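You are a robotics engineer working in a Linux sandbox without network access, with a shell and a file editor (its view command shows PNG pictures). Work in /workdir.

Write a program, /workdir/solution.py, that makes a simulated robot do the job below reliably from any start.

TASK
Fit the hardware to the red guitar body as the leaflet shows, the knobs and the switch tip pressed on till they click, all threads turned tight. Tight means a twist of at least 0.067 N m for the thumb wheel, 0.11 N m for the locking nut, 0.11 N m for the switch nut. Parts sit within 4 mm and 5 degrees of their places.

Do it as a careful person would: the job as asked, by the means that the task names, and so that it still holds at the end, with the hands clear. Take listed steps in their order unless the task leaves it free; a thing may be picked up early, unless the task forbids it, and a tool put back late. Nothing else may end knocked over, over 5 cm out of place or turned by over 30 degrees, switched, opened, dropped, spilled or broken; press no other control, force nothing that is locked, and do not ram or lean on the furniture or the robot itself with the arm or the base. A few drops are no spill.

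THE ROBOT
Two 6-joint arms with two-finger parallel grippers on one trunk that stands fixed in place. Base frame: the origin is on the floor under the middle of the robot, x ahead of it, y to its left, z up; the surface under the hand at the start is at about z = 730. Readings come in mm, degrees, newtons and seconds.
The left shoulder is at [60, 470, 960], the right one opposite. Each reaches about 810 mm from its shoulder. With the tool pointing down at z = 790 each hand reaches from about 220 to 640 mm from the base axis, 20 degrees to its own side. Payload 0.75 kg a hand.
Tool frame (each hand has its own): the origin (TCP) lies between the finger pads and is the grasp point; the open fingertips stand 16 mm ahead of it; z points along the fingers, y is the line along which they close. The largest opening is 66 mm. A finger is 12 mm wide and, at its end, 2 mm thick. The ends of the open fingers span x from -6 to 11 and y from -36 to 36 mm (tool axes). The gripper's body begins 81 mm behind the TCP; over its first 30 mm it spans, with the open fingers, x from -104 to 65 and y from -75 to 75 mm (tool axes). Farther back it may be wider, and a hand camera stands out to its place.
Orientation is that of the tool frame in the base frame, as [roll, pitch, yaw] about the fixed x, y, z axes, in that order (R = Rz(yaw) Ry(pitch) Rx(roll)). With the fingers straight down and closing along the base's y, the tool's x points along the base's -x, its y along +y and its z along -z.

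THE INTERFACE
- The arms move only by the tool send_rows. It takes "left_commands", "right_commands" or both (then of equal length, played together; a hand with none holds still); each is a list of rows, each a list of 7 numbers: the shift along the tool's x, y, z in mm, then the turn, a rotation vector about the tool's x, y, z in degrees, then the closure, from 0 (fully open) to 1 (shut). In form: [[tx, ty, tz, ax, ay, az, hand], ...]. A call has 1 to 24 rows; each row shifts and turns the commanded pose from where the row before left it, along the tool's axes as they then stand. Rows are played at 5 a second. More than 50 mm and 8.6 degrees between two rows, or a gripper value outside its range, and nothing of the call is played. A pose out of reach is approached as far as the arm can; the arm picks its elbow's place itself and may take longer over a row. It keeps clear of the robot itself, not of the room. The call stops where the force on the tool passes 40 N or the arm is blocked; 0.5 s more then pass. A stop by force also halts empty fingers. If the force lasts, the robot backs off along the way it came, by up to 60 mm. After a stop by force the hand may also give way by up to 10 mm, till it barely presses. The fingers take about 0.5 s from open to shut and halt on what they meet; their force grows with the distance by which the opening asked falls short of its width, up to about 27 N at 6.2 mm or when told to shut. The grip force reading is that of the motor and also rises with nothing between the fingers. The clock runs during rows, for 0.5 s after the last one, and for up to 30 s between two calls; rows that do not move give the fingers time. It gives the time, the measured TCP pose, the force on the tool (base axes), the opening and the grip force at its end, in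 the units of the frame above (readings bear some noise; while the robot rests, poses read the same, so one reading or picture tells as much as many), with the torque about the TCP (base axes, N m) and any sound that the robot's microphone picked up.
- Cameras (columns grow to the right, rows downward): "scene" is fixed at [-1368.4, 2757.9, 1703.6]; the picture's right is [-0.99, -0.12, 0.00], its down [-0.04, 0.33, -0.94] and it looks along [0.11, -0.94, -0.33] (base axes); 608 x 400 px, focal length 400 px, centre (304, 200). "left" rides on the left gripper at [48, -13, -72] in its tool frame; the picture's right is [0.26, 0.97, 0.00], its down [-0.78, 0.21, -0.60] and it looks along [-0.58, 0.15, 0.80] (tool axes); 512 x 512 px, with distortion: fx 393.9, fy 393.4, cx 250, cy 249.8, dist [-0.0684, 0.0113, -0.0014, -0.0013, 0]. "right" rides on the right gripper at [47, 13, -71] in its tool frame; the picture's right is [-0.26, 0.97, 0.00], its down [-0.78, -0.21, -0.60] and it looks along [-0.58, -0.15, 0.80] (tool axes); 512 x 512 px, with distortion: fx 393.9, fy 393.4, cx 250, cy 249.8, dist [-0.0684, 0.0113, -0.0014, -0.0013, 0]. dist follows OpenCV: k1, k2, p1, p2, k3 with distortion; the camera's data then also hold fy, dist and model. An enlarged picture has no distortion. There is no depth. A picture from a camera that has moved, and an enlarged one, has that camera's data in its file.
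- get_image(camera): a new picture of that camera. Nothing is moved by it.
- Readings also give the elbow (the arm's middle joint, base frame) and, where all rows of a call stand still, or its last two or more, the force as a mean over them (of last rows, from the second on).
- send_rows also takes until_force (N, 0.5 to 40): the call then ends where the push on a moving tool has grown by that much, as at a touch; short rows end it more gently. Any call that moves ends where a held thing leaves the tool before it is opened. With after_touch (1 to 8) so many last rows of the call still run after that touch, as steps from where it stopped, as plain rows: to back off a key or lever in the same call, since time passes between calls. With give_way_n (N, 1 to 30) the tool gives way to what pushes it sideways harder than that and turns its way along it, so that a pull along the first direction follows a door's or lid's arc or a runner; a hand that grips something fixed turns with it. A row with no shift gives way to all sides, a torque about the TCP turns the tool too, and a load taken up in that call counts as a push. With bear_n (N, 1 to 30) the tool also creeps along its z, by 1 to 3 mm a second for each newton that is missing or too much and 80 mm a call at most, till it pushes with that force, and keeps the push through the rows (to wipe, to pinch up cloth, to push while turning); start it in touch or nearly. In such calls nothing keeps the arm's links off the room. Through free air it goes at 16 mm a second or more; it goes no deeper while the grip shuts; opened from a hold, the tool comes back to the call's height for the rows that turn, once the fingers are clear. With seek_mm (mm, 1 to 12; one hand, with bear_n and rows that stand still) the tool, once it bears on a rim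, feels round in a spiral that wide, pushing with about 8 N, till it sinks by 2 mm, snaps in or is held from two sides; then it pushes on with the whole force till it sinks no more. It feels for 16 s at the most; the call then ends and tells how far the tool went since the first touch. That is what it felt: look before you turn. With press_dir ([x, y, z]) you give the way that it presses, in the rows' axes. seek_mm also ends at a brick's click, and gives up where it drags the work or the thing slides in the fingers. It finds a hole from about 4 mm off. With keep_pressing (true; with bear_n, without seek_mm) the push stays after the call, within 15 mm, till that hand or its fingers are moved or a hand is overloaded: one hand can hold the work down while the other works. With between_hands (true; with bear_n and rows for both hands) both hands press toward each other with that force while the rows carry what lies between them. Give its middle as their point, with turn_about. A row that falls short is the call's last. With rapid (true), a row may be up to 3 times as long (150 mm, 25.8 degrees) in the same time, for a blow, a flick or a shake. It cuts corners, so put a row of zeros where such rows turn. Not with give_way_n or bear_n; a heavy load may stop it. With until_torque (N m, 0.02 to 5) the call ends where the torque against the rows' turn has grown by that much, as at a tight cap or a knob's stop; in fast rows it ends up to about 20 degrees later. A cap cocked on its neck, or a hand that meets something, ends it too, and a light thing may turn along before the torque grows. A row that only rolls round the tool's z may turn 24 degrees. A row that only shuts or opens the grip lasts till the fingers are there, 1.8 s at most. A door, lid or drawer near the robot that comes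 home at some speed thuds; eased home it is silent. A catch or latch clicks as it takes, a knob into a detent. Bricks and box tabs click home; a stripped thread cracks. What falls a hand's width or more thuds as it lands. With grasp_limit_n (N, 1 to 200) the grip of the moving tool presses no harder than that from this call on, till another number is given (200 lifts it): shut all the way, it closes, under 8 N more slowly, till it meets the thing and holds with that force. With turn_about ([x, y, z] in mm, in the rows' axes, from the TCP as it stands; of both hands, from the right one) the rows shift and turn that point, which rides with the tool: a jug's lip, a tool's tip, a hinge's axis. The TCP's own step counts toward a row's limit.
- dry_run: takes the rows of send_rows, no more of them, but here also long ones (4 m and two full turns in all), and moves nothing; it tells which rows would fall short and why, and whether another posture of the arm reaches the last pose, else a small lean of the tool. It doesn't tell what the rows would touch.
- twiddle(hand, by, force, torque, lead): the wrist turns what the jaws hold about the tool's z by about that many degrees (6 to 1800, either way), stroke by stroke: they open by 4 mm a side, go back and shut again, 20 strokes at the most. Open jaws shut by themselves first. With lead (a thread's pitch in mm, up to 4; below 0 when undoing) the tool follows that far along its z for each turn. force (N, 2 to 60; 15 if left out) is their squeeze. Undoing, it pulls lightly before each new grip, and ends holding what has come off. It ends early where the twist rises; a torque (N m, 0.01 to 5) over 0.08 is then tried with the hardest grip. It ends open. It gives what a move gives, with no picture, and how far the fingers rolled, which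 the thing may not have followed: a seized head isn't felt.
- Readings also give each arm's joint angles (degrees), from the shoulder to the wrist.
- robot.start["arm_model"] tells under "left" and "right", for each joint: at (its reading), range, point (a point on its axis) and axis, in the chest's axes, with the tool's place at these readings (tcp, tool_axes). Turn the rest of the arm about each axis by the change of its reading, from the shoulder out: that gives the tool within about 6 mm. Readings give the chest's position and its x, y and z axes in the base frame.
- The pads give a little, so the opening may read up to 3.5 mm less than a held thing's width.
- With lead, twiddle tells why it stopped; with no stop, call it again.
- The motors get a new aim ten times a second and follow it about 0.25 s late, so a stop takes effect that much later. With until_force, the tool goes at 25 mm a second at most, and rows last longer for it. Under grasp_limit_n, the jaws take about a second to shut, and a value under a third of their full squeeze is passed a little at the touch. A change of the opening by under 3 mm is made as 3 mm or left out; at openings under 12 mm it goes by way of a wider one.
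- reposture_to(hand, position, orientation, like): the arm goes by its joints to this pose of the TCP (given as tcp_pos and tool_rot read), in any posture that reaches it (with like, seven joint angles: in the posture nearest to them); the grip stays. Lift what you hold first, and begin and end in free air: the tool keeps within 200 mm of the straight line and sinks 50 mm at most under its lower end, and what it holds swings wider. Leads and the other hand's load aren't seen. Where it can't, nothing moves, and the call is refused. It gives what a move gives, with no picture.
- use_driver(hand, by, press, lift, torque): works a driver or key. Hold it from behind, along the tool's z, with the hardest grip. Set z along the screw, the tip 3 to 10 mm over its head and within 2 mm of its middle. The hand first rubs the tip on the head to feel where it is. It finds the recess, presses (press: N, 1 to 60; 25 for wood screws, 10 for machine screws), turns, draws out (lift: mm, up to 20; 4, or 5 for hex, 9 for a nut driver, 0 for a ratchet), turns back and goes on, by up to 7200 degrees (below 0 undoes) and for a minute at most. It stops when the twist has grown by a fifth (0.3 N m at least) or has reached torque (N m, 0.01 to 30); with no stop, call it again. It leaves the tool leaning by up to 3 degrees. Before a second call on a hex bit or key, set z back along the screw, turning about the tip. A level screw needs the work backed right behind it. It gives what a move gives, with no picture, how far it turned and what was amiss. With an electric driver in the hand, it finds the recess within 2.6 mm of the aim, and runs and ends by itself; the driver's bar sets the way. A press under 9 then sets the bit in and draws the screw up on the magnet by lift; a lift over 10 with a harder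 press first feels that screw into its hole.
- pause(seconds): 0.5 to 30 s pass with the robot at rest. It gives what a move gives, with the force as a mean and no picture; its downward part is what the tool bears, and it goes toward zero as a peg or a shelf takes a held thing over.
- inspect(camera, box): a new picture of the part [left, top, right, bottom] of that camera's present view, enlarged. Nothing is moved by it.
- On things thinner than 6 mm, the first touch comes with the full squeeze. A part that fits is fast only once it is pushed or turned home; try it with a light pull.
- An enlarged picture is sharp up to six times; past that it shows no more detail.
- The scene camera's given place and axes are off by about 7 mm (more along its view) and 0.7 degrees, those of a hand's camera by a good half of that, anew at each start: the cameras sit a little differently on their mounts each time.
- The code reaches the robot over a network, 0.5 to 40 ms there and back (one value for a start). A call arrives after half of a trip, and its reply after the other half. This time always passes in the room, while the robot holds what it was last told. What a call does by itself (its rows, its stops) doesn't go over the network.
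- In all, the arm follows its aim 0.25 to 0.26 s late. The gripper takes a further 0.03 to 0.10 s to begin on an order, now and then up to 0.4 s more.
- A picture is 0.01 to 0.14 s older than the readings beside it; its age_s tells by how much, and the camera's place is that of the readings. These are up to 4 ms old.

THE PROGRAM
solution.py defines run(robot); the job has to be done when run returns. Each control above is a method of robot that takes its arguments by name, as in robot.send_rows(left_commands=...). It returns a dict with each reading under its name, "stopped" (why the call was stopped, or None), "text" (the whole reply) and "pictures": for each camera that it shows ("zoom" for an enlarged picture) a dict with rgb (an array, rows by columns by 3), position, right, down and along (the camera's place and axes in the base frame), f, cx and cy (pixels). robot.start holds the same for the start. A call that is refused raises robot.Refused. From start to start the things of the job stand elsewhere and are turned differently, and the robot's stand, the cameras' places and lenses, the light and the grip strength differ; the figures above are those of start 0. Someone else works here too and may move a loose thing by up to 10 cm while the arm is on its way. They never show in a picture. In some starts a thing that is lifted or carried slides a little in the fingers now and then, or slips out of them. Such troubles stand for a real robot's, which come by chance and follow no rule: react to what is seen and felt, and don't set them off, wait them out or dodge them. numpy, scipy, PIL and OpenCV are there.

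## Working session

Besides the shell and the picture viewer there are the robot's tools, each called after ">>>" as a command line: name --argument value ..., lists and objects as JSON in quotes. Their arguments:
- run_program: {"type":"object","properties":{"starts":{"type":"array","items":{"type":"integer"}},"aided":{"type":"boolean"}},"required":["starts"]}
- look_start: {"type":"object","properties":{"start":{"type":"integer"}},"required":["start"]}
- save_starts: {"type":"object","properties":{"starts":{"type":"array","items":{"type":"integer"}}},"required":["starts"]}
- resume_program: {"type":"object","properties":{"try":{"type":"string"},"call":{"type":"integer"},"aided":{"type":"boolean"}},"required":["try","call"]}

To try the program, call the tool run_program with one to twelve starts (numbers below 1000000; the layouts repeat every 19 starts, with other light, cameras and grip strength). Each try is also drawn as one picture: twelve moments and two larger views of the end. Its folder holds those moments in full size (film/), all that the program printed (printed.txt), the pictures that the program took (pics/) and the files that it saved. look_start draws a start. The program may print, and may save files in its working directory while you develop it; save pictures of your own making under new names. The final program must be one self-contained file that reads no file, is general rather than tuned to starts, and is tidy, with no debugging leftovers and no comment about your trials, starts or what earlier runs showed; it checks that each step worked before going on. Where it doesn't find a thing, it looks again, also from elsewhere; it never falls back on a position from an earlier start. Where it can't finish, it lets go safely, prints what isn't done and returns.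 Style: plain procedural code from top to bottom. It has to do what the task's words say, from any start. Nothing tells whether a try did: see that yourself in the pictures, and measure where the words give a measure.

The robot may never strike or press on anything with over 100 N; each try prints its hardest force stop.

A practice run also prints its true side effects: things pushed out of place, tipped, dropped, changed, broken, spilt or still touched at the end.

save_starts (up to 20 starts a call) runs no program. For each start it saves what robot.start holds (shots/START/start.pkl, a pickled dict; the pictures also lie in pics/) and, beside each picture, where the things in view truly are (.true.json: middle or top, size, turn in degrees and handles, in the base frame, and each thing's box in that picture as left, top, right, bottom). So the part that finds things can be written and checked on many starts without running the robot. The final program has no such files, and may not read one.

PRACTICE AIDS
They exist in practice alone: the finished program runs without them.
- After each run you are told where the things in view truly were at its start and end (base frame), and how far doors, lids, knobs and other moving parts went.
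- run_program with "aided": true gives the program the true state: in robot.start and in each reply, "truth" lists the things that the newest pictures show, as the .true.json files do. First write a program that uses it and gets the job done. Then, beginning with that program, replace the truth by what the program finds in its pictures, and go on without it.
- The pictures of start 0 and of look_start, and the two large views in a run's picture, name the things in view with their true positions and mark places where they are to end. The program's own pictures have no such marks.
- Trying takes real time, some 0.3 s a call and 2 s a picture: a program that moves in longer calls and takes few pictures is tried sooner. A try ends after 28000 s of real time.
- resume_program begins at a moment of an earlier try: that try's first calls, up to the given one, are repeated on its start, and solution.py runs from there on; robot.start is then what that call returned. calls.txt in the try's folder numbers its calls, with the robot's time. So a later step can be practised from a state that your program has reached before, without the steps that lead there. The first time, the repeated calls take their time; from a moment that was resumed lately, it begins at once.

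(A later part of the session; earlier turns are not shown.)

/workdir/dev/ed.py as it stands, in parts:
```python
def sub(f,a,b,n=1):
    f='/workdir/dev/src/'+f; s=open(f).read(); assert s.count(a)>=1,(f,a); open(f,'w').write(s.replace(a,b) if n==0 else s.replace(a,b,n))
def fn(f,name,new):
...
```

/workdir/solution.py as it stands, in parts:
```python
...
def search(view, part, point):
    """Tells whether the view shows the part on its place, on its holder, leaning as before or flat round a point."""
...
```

```bash
cd /workdir; grep -n "^STEPS" -A22 solution.py; python3 - <<'E'
import glob,cv2,numpy as np,os
ims=[]
for s in range(120,132):
    fs=sorted(glob.glob(f'runs/071_start{s}/pics/*_right.png'),key=lambda f:int(os.path.basename(f).split('_')[0]))
    im=cv2.imread(fs[-1]); cv2.putText(im,f'{s} {os.path.basename(fs[-1])}',(5,20),0,.7,(0,255,255),2); ims.append(im)
    print(s,len(fs))
cv2.imwrite('pics/m1.png',np.vstack([np.hstack(ims[i:i+3]) for i in (0,3)]))
cv2.imwrite('pics/m2.png',np.vstack([np.hstack(ims[i:i+3]) for i in (6,9)]))
E
```

```text
542:STEPS = [
543-    ("thumb wheel", POSTS[1], (-60, 84, 8)), ("thumb wheel", POSTS[0], (-60, 28, 8)),
544-    ("bridge", (0, 0), None), ("tailpiece", (0, 46), None),
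545-    ("locking nut", STUDS[1], (-60, -28, 0)), ("locking nut", STUDS[0], (-60, -84, 0)),
546-    ("open-coil pickup", CAVITIES[0], None), ("covered pickup", CAVITIES[1], None),
547-    ("switch washer", SWITCH, (0, 70, 8)),
548-    ("pickup ring", CAVITIES[0], (90, 50, 7)), ("pickup ring", CAVITIES[1], (90, -50, 7)),
549-    ("switch nut", SWITCH, (0, 0, 8)),
550-    ("volume knob", POTS[0], (-120, 84, 0)), ("volume knob", POTS[1], (-120, -28, 0)),
551-    ("tone knob", POTS[2], (-120, 28, 0)), ("tone knob", POTS[3], (-120, -84, 0)),
552-    ("switch tip", SWITCH, (0, -65, 0)),
553-]
554-
555-PARTS = []
556-ARMS = {}
557-WORLD = {}
558-
559-
560-# ------------------------------------------------------------------ arm model
561-
562-# How far the readings may be off (degrees): five joint zeros, three sags, and the tool's own axes.
563-ERROR_SPREAD = np.array([0.6, 0.8, 0.8, 0.6, 0.8, 0.5, 0.5, 0.5, 0.3, 0.3, 4.0])
564-STIFFNESS = np.array([5.0, 5, 5, 2, 2, 2])  # of the joints, in N m per degree
120 199
121 203
122 205
123 198
124 202
125 197
126 197
127 204
128 201
129 198
130 203
131 199
```

View /workdir/pics/m1.png

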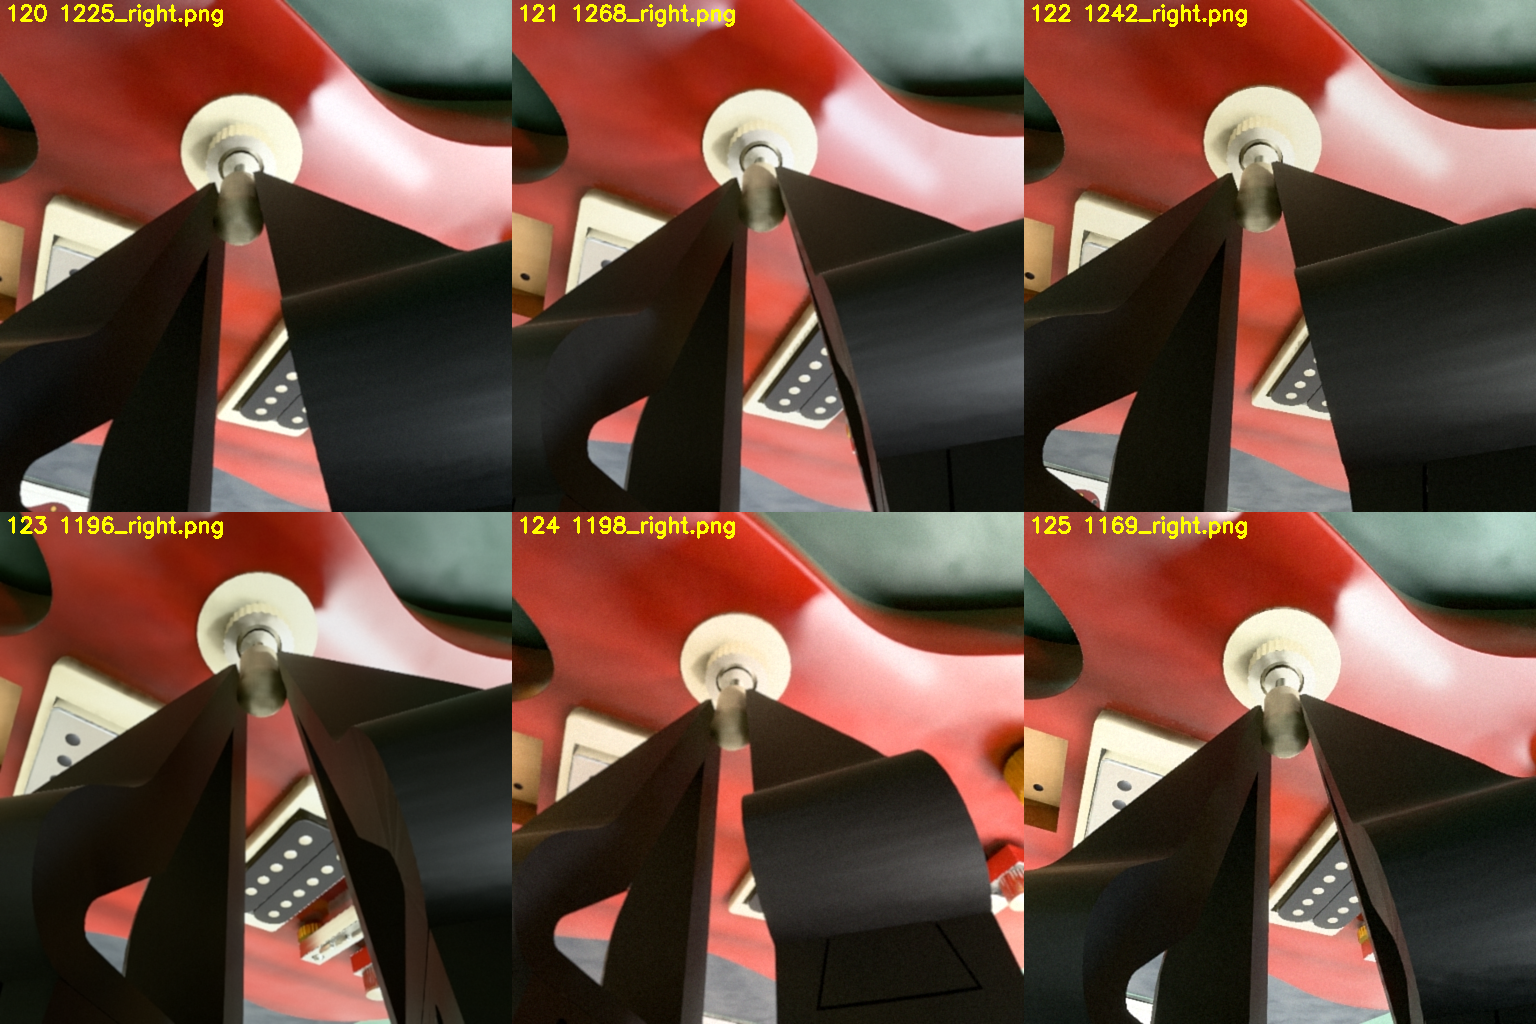

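```bash
cd /workdir; python3 - <<'E'
import glob,cv2,numpy as np,os
s=120
fs=sorted(glob.glob(f'runs/071_start{s}/pics/*.png'),key=lambda f:int(os.path.basename(f).split('_')[0]))[-35:]
ims=[]
for f in fs:
    im=cv2.resize(cv2.imread(f),(256,256),interpolation=cv2.INTER_AREA); cv2.putText(im,os.path.basename(f),(5,16),0,.5,(0,255,255),1); ims.append(im)
cv2.imwrite('pics/m1.png',np.vstack([np.hstack(ims[i:i+7]) for i in range(0,35,7)]))
E
```

```text
(no output)
```

View /workdir/pics/m1.png

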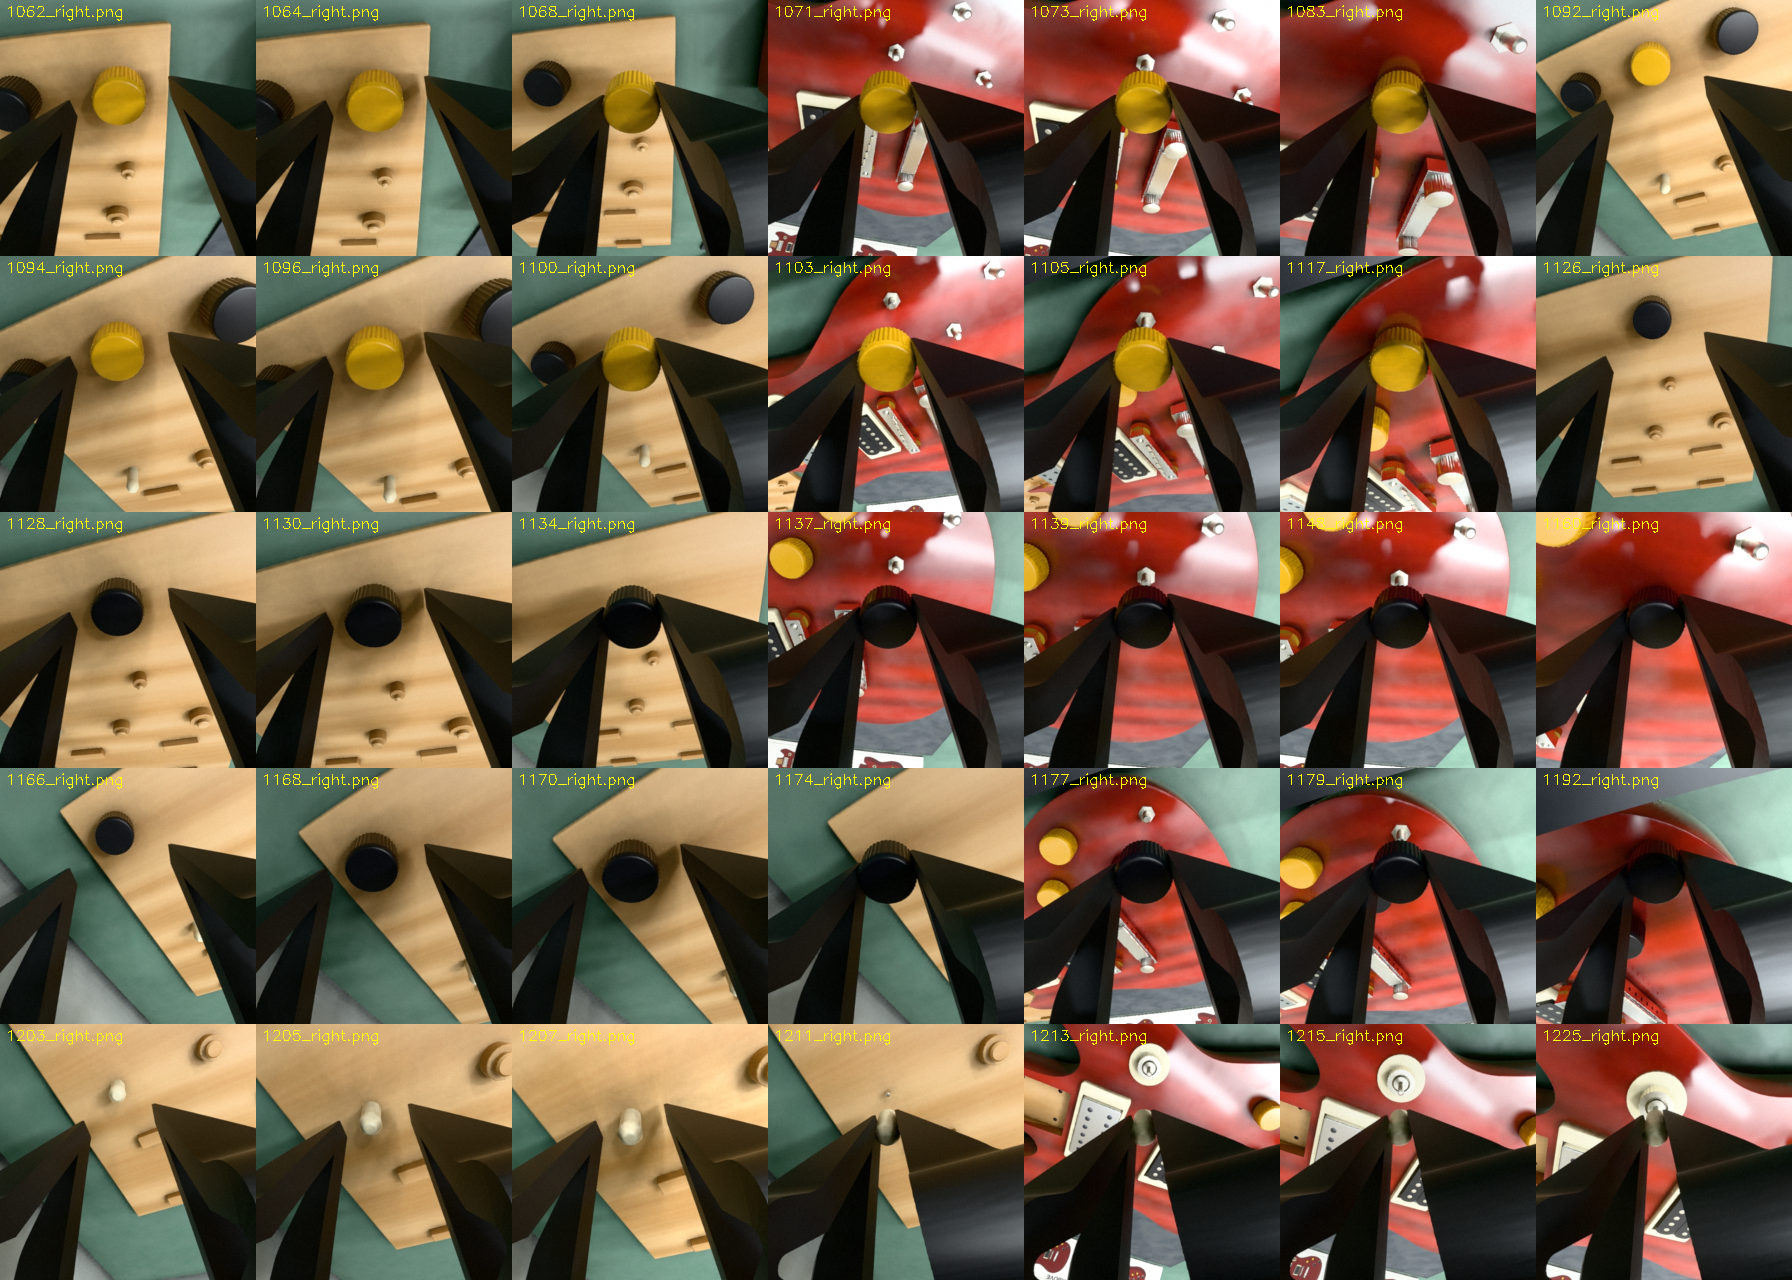

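```bash
cd /workdir; cat > dev/sheet.py <<'E'
import glob,cv2,numpy as np,os,sys
def pics(s,run='071'): return sorted(glob.glob(f'/workdir/runs/{run}_start{s}/pics/*.png'),key=lambda f:int(os.path.basename(f).split('_')[0]))
def tile(f,n,label=None):
    im=cv2.resize(cv2.imread(f),(n,n),interpolation=cv2.INTER_AREA); cv2.putText(im,label or os.path.basename(f)[:-4],(3,12),0,.42,(0,255,255),1); return im
def grid(ims,cols,out):
    ims=list(ims)
    while len(ims)%cols: ims.append(np.zeros_like(ims[0]))
    cv2.imwrite(out,np.vstack([np.hstack(ims[i:i+cols]) for i in range(0,len(ims),cols)]))
E
python3 - <<'E'
import sys; sys.path.insert(0,'/workdir/dev')
from sheet import *
ims=[]
for s in range(120,132):
    f=sorted(glob.glob(f'/workdir/runs/071_start{s}/film/*.png'))[-1]
    im=cv2.imread(f); h=cv2.cvtColor(im,cv2.COLOR_BGR2HSV)
    m=(((h[...,0]<6)|(h[...,0]>172))&(h[...,1]>150)&(h[...,2]>50)).astype(np.float32); m[:,260:]=0
    b=cv2.blur(m,(31,19)); y,x=np.unravel_index(b.argmax(),b.shape)
    c=im[max(y-25,0):max(y-25,0)+50,max(x-35,0):max(x-35,0)+70]
    c=cv2.resize(c,None,fx=6,fy=6,interpolation=cv2.INTER_CUBIC); cv2.putText(c,str(s),(3,20),0,.7,(0,255,255),2); ims.append(c)
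grid(ims,4,'/workdir/pics/m1.png')
ims=[]
for s in range(120,132):
    p=pics(s)
    ims+= [tile(p[-10],320,f'{s} '+os.path.basename(p[-10])), tile(p[-3],320,f'{s} '+os.path.basename(p[-3]))]
grid(ims,6,'/workdir/pics/m2.png')
E
```

```text
(no output)
```

View /workdir/pics/m1.png

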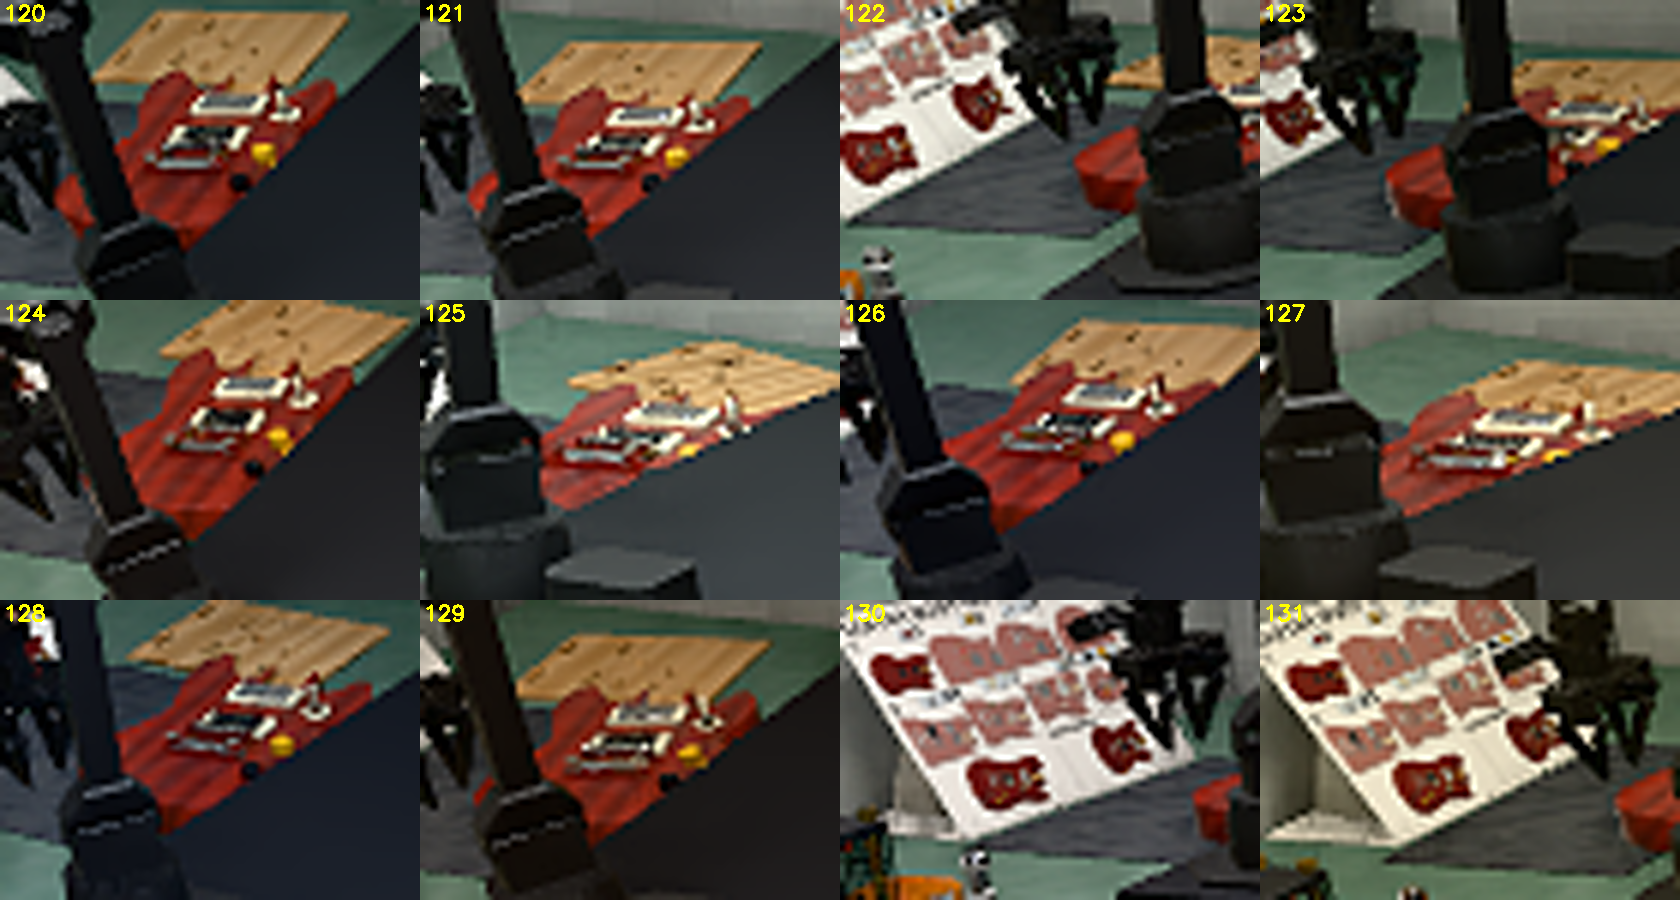

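View /workdir/pics/m2.png

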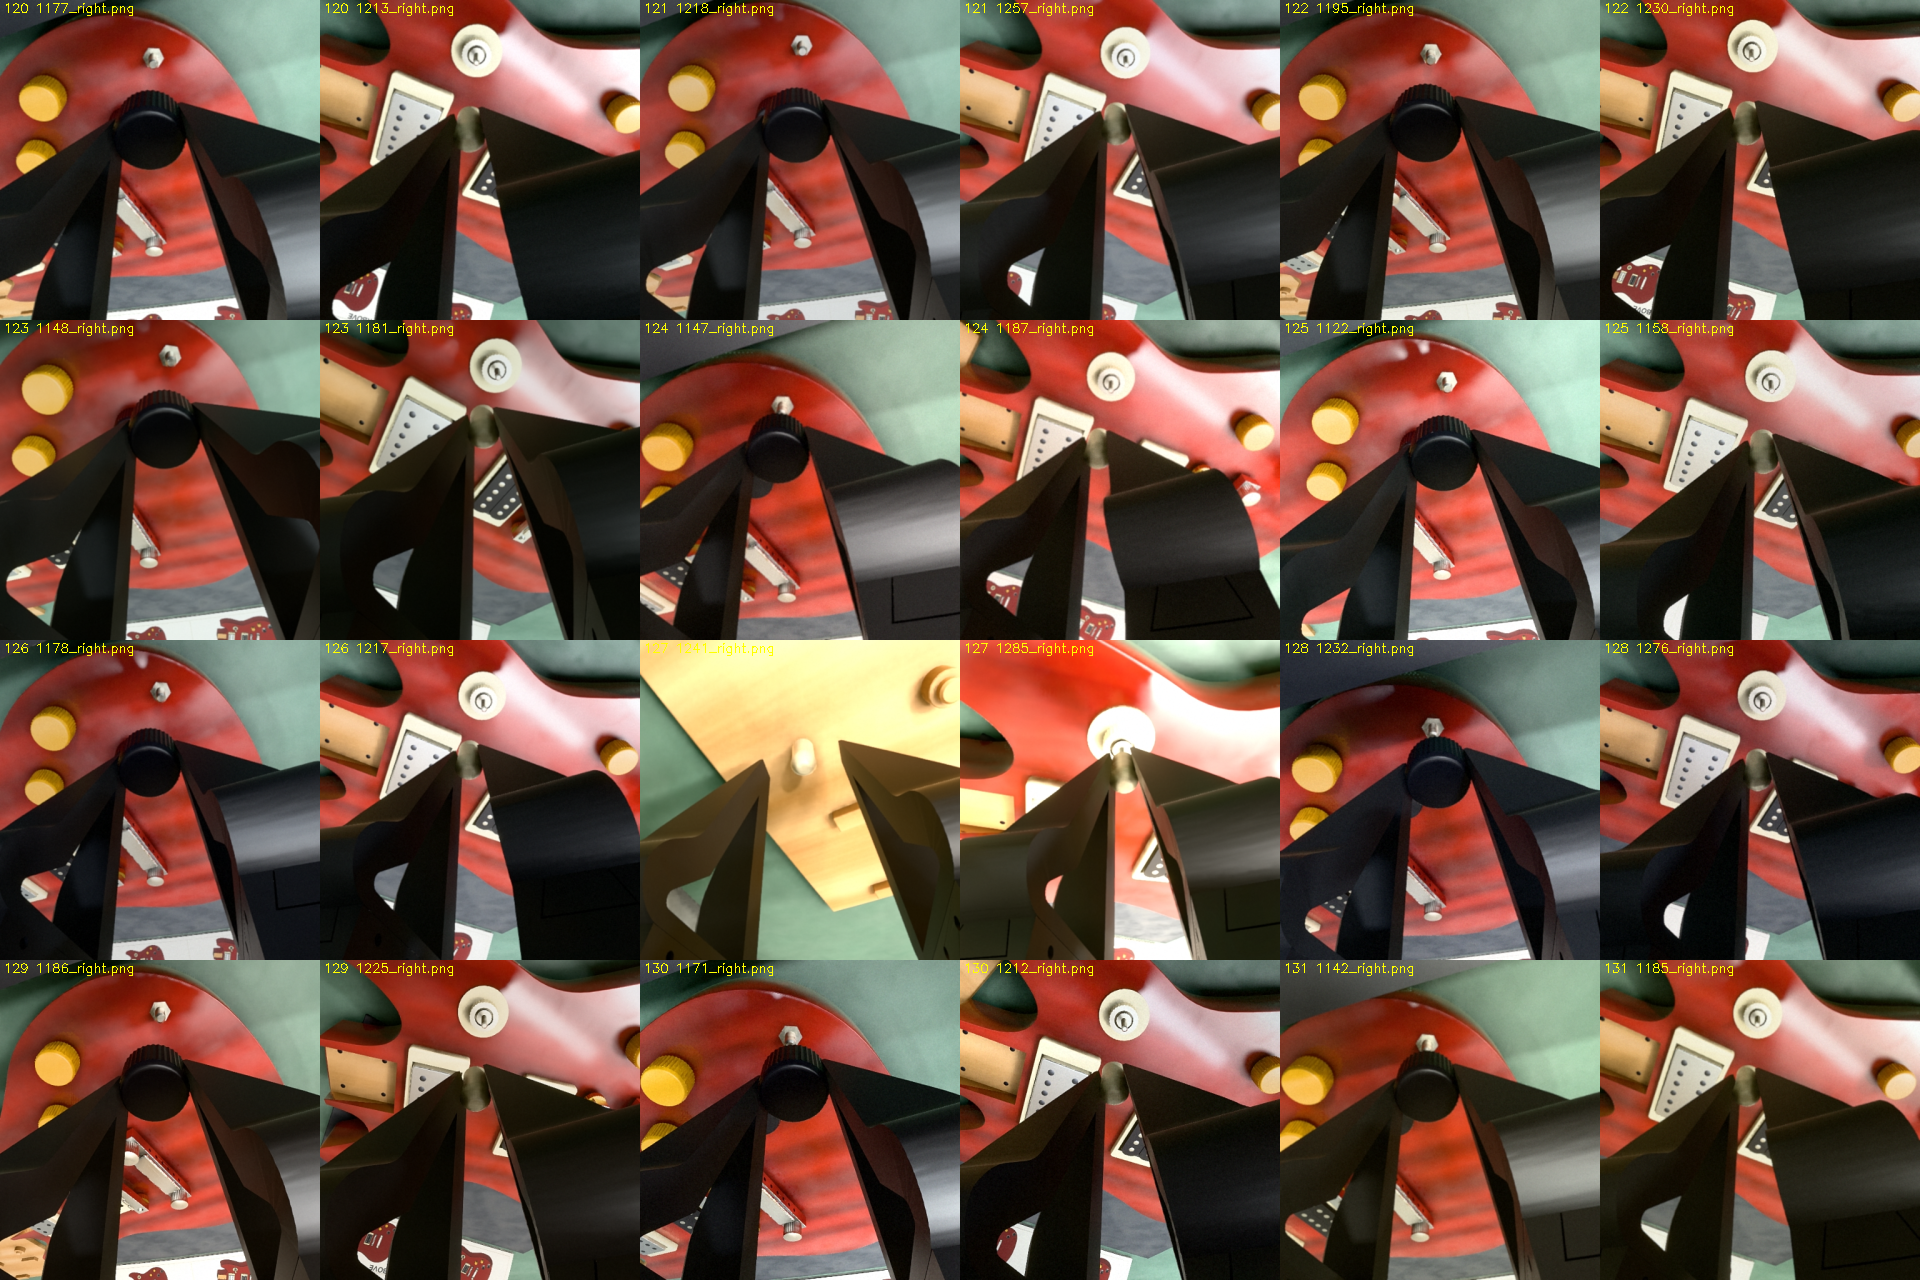

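```bash
cd /workdir; python3 - <<'E'
import re
s=open('solution.py').read()
for n in ['park','viewpoint','travel','outward','look','refit','fit_part','survey','place_of','keep_body_clear','difference']:
    m=re.search(r'^def %s\(.*?(?=^def |^# ---|^[A-Z_]+ = )'%n,s,re.S|re.M); print(m.group(0))
E
sed -n 470,541p solution.py; ls dev/src; cat dev/build.sh; cat dev/ed.py; diff -r dev/src dev/src_6 && echo srcsame
```

```text
def park(hand):
    pose = pointing([290, 330 if hand == "left" else -350, 930], 0)
    for _ in range(3):
        if norm((tool_pose(hand) - pose)[:3, 3]) > 40:
            travel(hand, pose)



def viewpoint(hand, point, distance, yaw, lean=0.0):
    """A tool pose from which the point lies between the open fingers in the picture."""
    camera, ray = np.array([47, 0, -71]), np.array([-0.42, 0, 0.91])
    pose = pointing(point, yaw, lean) @ frame(np.eye(3), -camera - distance * ray)
    return within_reach(hand, shifted(pose, [0, past_wall(pose), 0]), 585)



def travel(hand, pose, drop=24.0):
    """Goes up, across and down to a pose.  A held part is carried no higher than it takes to clear what lies beneath."""
    bend_elbow(hand)
    here, part, way = tool_pose(hand), ARMS[hand]["holds"], []
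    if norm(here[:2, 3] - pose[:2, 3]) > 30 or norm(difference(here, pose)[:3]) > 10:
        for at in [here, *(line(here, raised(pose, drop), 32, 7) if part else [raised(pose, drop)])]:
            height = 865
            if part:
                height = np.interp(inside_body(at[:3, 3]), [-100, -30], [787, 833]) + FINGER_END + KINDS[part["kind"]]["grip"]
            way.append(within_reach(hand, raised(at, max(0, height - at[2, 3])), 598))
    return lower(hand, pose, way, drop)



def outward(hand, point):
    """The yaw that points from the shoulder to the point."""
    d = np.asarray(point)[:2] - SHOULDER[hand]
    return np.degrees(np.arctan2(d[1], d[0]))



def look(hand, fingers_too=False):
    arm = ARMS[hand]
    picture = WORLD["robot"].get_image(camera=hand)["pictures"][hand]
    view = {key: picture[key] for key in ("f", "fy", "cx", "cy", "dist")}
    view.update(hand=hand, read=read_pose(hand), basis=error_basis(hand, read_joints(hand)),
                tool=tool_pose(hand), opening=WORLD["reply"][hand + "_opening"],
                image=cv2.GaussianBlur(np.float32(picture["rgb"]), (0, 0), 0.8),
                mask=np.zeros((512, 512), np.uint8))
    view["camera"] = view["tool"] @ arm["mount"]
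    if not fingers_too:
        for side in (-1, 1):
            cover(view, apply(view["tool"], finger_corners(view["opening"], side)))
    return view



def refit(view, name):
    """Moves the body or the board to where a close view shows it; False if the view speaks against it."""
    thing, view, fits = WORLD[name], behind_held(view), []
    guess = nudge(stand_of(thing), difference(stand_of(thing), thing["pose"]) * [0, 0, 1, 1, 1, 0])
    for x, y in ((0, 0), (5, 0), (-5, 0), (0, 5), (0, -5), (10, 0), (-10, 0), (0, 10), (0, -10)):
        fits.append(fit(view, thing["edges"], guess @ level(x, y, 0), [0.3, 0.3, 0.7, 4, 4, 1.5], (14, 10, 7, 5, 4, 3, 2, 2)))
        if fits[0]["share"] > 0.78 or fits[0]["count"] < 40:
            break
    found = max(fits, key=lambda found: found["share"] + 0.04 * (found is fits[0]))
    if found["count"] >= max(12, 6 * norm((found["pose"] - guess)[:2, 3])) and found["share"] > 0.55:
        thing["pose"] = found["pose"]
        return True
    return found["count"] < 12



def fit_part(view, part, guesses, spread):
    """The best fit of the part's edges from any of the guesses, and the share of them that match."""
    fits = [fit(view, KINDS[part["kind"]]["edges"], guess, spread, (9, 7, 5, 3, 2, 2)) for guess in guesses]
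    best = max(fits, key=lambda found: found["share"] * found["count"])
    return best["pose"], best["share"] * (best["count"] > 12)



def survey(name, round_name):
    """Looks at the body or the board from several sides, which also shows the arms' errors."""
    seen = []
    for hand, spot, distance, yaw, lean in SURVEY[round_name]:
        if name == "body":
            park(OTHER[hand])
        travel(hand, viewpoint(hand, apply(WORLD[name]["pose"], [*spot, 0]), distance, yaw, lean))
        view = look(hand)
        if (seen and sight(view, name, 50, 9)) or sight(view, name, 150, 36):
            seen.append(hand)
    return all(seen.count(hand) >= 2 for hand, *_ in SURVEY[round_name])



def place_of(part, height):
    return WORLD["body"]["pose"] @ raised(part["place"], height)



def keep_body_clear():
    """Pushes the body back by the bridge cavity's far wall if it has crept up to the robot."""
    for _ in range(3):
        pose = WORLD["body"]["pose"]
        if room_left(pose) > -12:
            return
        pull_body("right", ((43, -35, 0), 9.5, 0), shifted(pose, [4 - room_left(pose), 0, 0]))
        find_again("right", "body")



def difference(a, b):
    """The step that nudges a onto b."""
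    d = inv(a) @ b
    return np.r_[Rotation.from_matrix(d[:3, :3]).as_rotvec(degrees=True), d[:3, 3]]




def tailpiece_edges(eye):
    return np.vstack([circle(x, 0, 11, 3.6, ANY, 18) for x in (-41, 41)] + [rectangle(51, 9.5, 11, ANY)])


def side_face_edges(half_length, half_width, height):
    """The model of a long part that lies on its side; its ends count most."""
    rows = rectangle(half_length, half_width, height, ANY, 1.5)
    rows = rows[(np.abs(rows[:, 0]) > 31) | (np.arange(len(rows)) % 5 == 0)]
    return lambda eye: rows


def tipped_pickup_edges(eye):
    return np.vstack([segment([-27, 11.2 * side, 37.6], [27, 11.2 * side, 37.6], [0, side, 0], ANY, 14) for side in (-1, 1)]
                     + [segment([33.8 * end, -9.5, 35], [33.8 * end, 9.5, 35], [end, 0, 0], ANY, 9) for end in (-1, 1)])


def upturned_pickup_edges(eye):
    box, strip = rectangle(34.5, 18.8, 22.5, ANY, 3, corner=3), rectangle(42, 6.1, 24.5, ANY, 1.5)
    return np.vstack([box[np.abs(box[:, 1]) > 8], strip[np.abs(strip[:, 0]) > 35.5]])


def board_edges(eye):
    return np.vstack([rectangle(*BOARD_HALF, 0, ANY, 6)] + [part_edges(part, level(*part["slot"]), eye)
                                                           for part in PARTS if part["slot"]])


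# size: length, width and height.  grip: how far the fingertips stay over the part's underside.
# Heights of the underside over the body: entry, where it may first touch; rest, where a light push
# takes it; home, where it ends.  beyond: how far past its rest it is pushed.  room: how far the
# fingers may open round it.  landmark: once fitted it helps to find the body.  play: how far off
# the middle of its place it may come to lie.  fallen: the other ways in which it may lie after a
# fall; upturned, the one that has the same outline; tilt, how far it has to be tilted from there to
# roll onto its next side.
# Threads: twist, what makes it tight; run, its degrees from rest to home; squeeze, the grip to turn it;
# turning, the fingertips' height where they have to clear a neighbour.
WHEEL = {"edges": wheel_edges, "size": (19, 19, 5), "grip": -2.0, "entry": 21, "rest": 8, "home": 5.4,
         "twist": 0.067, "run": 1080, "squeeze": 22, "strokes": 1}
PICKUP = {"size": (84, 38, 25), "grip": 16.5, "entry": 0, "rest": -14, "home": -14, "landmark": True, "play": 2,
          "fallen": ("upturned pickup", "tipped pickup")}
KNOB = {"edges": knob_edges, "size": (26, 26, 16), "grip": 4.0, "entry": 16, "rest": 4.3, "home": 3,
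        "clicks": True, "landmark": True}
FALLEN = {"rest": 0, "home": 0, "tilt": 45}
KINDS = {
    "thumb wheel": WHEEL,
    "bridge": {"edges": bridge_edges, "size": (87, 13, 12), "grip": 1.8, "landmark": True, "play": 0.4,
               "entry": 21, "rest": 10, "home": 10, "fallen": ("tipped bridge",), "upturned": "upturned bridge"},
    "tailpiece": {"edges": tailpiece_edges, "size": (102, 19, 15), "grip": 2.0, "landmark": True, "play": 0.4,
                  "entry": 24, "rest": 3.5, "home": 3.5, "fallen": ("tipped tailpiece",), "upturned": "upturned tailpiece"},
    "tipped bridge": {**FALLEN, "edges": side_face_edges(43.3, 4.5, 13), "size": (87, 12, 13), "grip": 5.5},
    "tipped tailpiece": {**FALLEN, "edges": side_face_edges(51, 5.5, 19), "size": (102, 15, 19), "grip": 8.5},
    "tipped pickup": {**FALLEN, "edges": tipped_pickup_edges, "size": (84, 24, 38), "grip": 22},
    "upturned bridge": {**FALLEN, "edges": bridge_edges, "size": (87, 13, 9), "grip": 3.5, "tilt": 60},
    "upturned tailpiece": {**FALLEN, "edges": tailpiece_edges, "size": (102, 19, 11), "grip": 4.5, "tilt": 60},
    "upturned pickup": {**FALLEN, "edges": upturned_pickup_edges, "size": (84, 38, 25), "grip": 12, "tilt": 64},
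    "locking nut": {"edges": locking_nut_edges, "size": (17, 17, 13.5), "grip": 2.5, "turning": 6, "landmark": True,
                    "entry": 24, "rest": 20.3, "home": 15, "twist": 0.11, "run": 2160, "squeeze": 200, "strokes": 4},
    "open-coil pickup": {**PICKUP, "edges": open_pickup_edges},
    "covered pickup": {**PICKUP, "edges": covered_pickup_edges},
    "switch washer": {"edges": washer_edges, "size": (35, 35, 2.3), "grip": -2.0,
                      "entry": 11, "rest": 3, "home": 0, "beyond": 0},
    "pickup ring": {"edges": ring_edges, "size": (94, 47, 7), "window": (71, 39), "grip": 1.5,
                    "entry": 11, "rest": 0, "home": 0, "room": 4, "beyond": 0.5},
    "switch nut": {"edges": switch_nut_edges, "size": (20, 20, 8), "grip": 1.5, "landmark": True,
                   "entry": 11.5, "rest": 8.5, "home": 2, "twist": 0.11, "run": 2160, "squeeze": 26, "strokes": 3},
    "volume knob": {**KNOB, "gold": True},
    "tone knob": {**KNOB, "gold": False},
    "switch tip": {"edges": tip_edges, "size": (11, 11, 20), "grip": 7.0, "swivel": 8,
                   "entry": 29, "rest": 21.5, "home": 15.5, "clicks": True},
}

# In the leaflet's order: kind, its spot on the body, its slot on the parts board (None: on the bench).
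a_core.py
b_models.py
c_arm.py
d_find.py
e_body.py
f_pick.py
g_fit.py
h_job.py
z_dev.py
#!/bin/bash
# build.sh [experiment.py [checkpoint.pkl]] ; with "final" the plain program
cd /workdir/dev
if [ "$1" = final ]; then cat src/[a-y]_*.py > ../solution.py; exit; fi
cat src/[a-z]_*.py > ../solution.py
if [ -n "$2" ]; then python3 -c "
import base64,sys,pickle,zlib;b=open('$2','rb').read();print('BLOB=__import__(\"zlib\").decompress(__import__(\"base64\").b64decode(\"'+base64.b64encode(zlib.compress(b)).decode()+'\"))');print('call',pickle.loads(b)[3],file=sys.stderr)" >> ../solution.py; fi
cat $1 >> ../solution.py
python3 -m pyflakes ../solution.py 2>/dev/null | grep -v "redefin\|imported but"; python3 -m py_compile ../solution.py
def sub(f,a,b,n=1):
    f='/workdir/dev/src/'+f; s=open(f).read(); assert s.count(a)>=1,(f,a); open(f,'w').write(s.replace(a,b) if n==0 else s.replace(a,b,n))
def fn(f,name,new):
    """replace a whole top-level function"""
    import re
    f='/workdir/dev/src/'+f; s=open(f).read(); m=re.search(r'^def %s\(.*?(?=\n\n\n|\Z)'%name,s,re.S|re.M); assert m,name
    tail='\n' if m.end()==len(s) else ''
    open(f,'w').write(s[:m.start()]+new.strip('\n')+tail+s[m.end():])
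srcsame
```

```bash
cd /workdir; grep -n "^SURVEY" -A14 solution.py; grep -n "^POTS\|^SWITCH\|^STUDS\|^POSTS\|^CAVITIES" solution.py; python3 - <<'E'
import re
s=open('solution.py').read()
for n in ['past_wall','within_reach','pointing','lower','bend_elbow','knob_edges','tip_edges']:
    m=re.search(r'^def %s\(.*?(?=^def |^# ---|^[A-Z_]+ = )'%n,s,re.S|re.M); print(m.group(0))
import sys; sys.path.insert(0,'/workdir/dev')
from sheet import *
p=pics(120)
grid([tile(f,240) for f in p[14:46]],8,'/workdir/pics/m1.png')
E
ls runs/066_start108 | head; ls runs/066_start108/*.pkl | wc -l
```

```text
947:SURVEY = {
948-    "board": [("right", (0, 0), 320, 0, 0), ("right", (-50, 0), 260, 0, 0), ("right", (-70, 30), 200, 60, 0),
949-              ("right", (-60, -30), 200, -50, 0), ("right", (40, 0), 220, 0, 15)],
950-    "body": [("right", (-20, -70), 280, 40, 0), ("right", (-20, -90), 210, 85, 0), ("right", (-20, -80), 210, 10, 10),
951-             ("left", (-40, 20), 300, -30, 0), ("left", (-60, 50), 220, 10, 0), ("left", (-60, 30), 220, -80, 0),
952-             ("left", (-20, 10), 200, -45, 20)],
953-    "body near": [("right", (0, 0), 190, 30, 0), ("right", (-70, 40), 190, 75, 0), ("right", (-40, -90), 190, 45, 0),
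954-                  ("left", (-30, 40), 210, -70, 0), ("left", (-30, 30), 230, -25, 10)],
955-}
956-
957-
958-def sight(view, name, reach, swing, doubt=12):
959-    """Searches a view for the body or the board, and files what it finds; tells whether it did."""
960-    thing, best = WORLD[name], None
961-    around = levelled(thing["pose"], thing["z"])
323:POSTS = [(-37, 0), (37, 0)]
324:STUDS = [(-41, 46), (41, 46)]
325:POTS = [(-92, 12), (-128, 52), (-84, 88), (-116, 126)]
326:CAVITIES = [(0, -44), (0, -136)]
327:SWITCH = (-82, -111)
def past_wall(pose):
    """How far the gripper would come nearer to the wall on the right than it may."""
    return max(0, WALL_Y - apply(pose, GRIPPER_CORNERS)[:, 1].min())



def within_reach(hand, pose, most=592.0):
    while stretch(hand, pose) > most:
        inward = SHOULDER[hand] - apply(pose, [0, 0, -200])[:2]
        pose = shifted(pose, [*(2 * inward / norm(inward)), 0])
    return pose



def pointing(point, yaw, lean=0.0, depth=0.0):
    """Tool pose with the spot `depth` ahead of the TCP at `point`.

    The fingers point down and lean toward `yaw`; the camera is on the other side.
    """
    rotation = spin([0, 0, yaw]) @ spin([0, -lean, 0]) @ np.diag([-1.0, 1.0, -1.0])
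    return frame(rotation, np.asarray(point, float) - depth * rotation[:, 2])



def lower(hand, pose, before=(), drop=24.0, **options):
    """Comes down on a pose, always in the same way, so that the joints' friction acts alike.

    With the wrist at the shoulder's height the elbow would stand still, so there it comes in at a slant.
    """
    yaw = outward(hand, pose[:3, 3])
    slant = np.interp(apply(pose, [0, 0, -200])[2], [970, 1030], [0.3, 0]) * unit(yaw) + [0, 0, 1]
    top = shifted(pose, drop * slant + 4 * unit(yaw + 90))
    way = [top, *(shifted(pose, share * drop * slant) for share in (0.65, 0.35, 0.15, 0.04))]
    return glide(hand, [*before, *(within_reach(hand, p, 601) for p in way), pose], **options)



def bend_elbow(hand):
    """Bends an arm that is nearly straight.

    The elbow is straight at 11 degrees and may fold the wrong way from there; swinging the hand inward prevents that.
    """
    for _ in range(5):
        joints = read_joints(hand)
        if joints[2] > 22:
            return
        change = np.array([0, -2.5, 5, 0, 8, 0] if joints[2] < 15 else [0, -6, 10, 0, -4, 0])
        half, whole = (chain(hand, joints + share * change)[0] for share in (0.5, 1))
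        play({hand: line(ARMS[hand]["aim"], half, 49, 8.4) + [whole, whole]})



def knob_edges(eye):
    return np.vstack([turned_outline(eye, [(12.8, 0), (12.9, 12.5), (12, 15.6)], ANY),
                      circle(0, 0, 15.6, 12, ANY, 30)])



def tip_edges(eye):
    middle = np.array([0, 0, 14.7])
    toward = Rotation.align_vectors([middle - eye], [[0, 0, 1]])[0].as_matrix()
    ball = moved(circle(0, 0, 0, 5.5, ANY, 32), frame(toward, middle))
    foot = hollow(far_side(hollow(circle(0, 0, 0, 4.8, ANY, 36)), eye, 0.2))
    rows = np.vstack([ball[ball[:, 2] > 13.6], foot, flanks(eye, 0, 0, 4.8, 0, 7, ANY, 5)])
    rows[::2, 9:] = BLUE - RED
    return rows



calls.pkl
calls.txt
ck_i0.pkl
ck_i1.pkl
ck_i10.pkl
ck_i11.pkl
ck_i12.pkl
ck_i13.pkl
ck_i14.pkl
ck_i15.pkl
255
```

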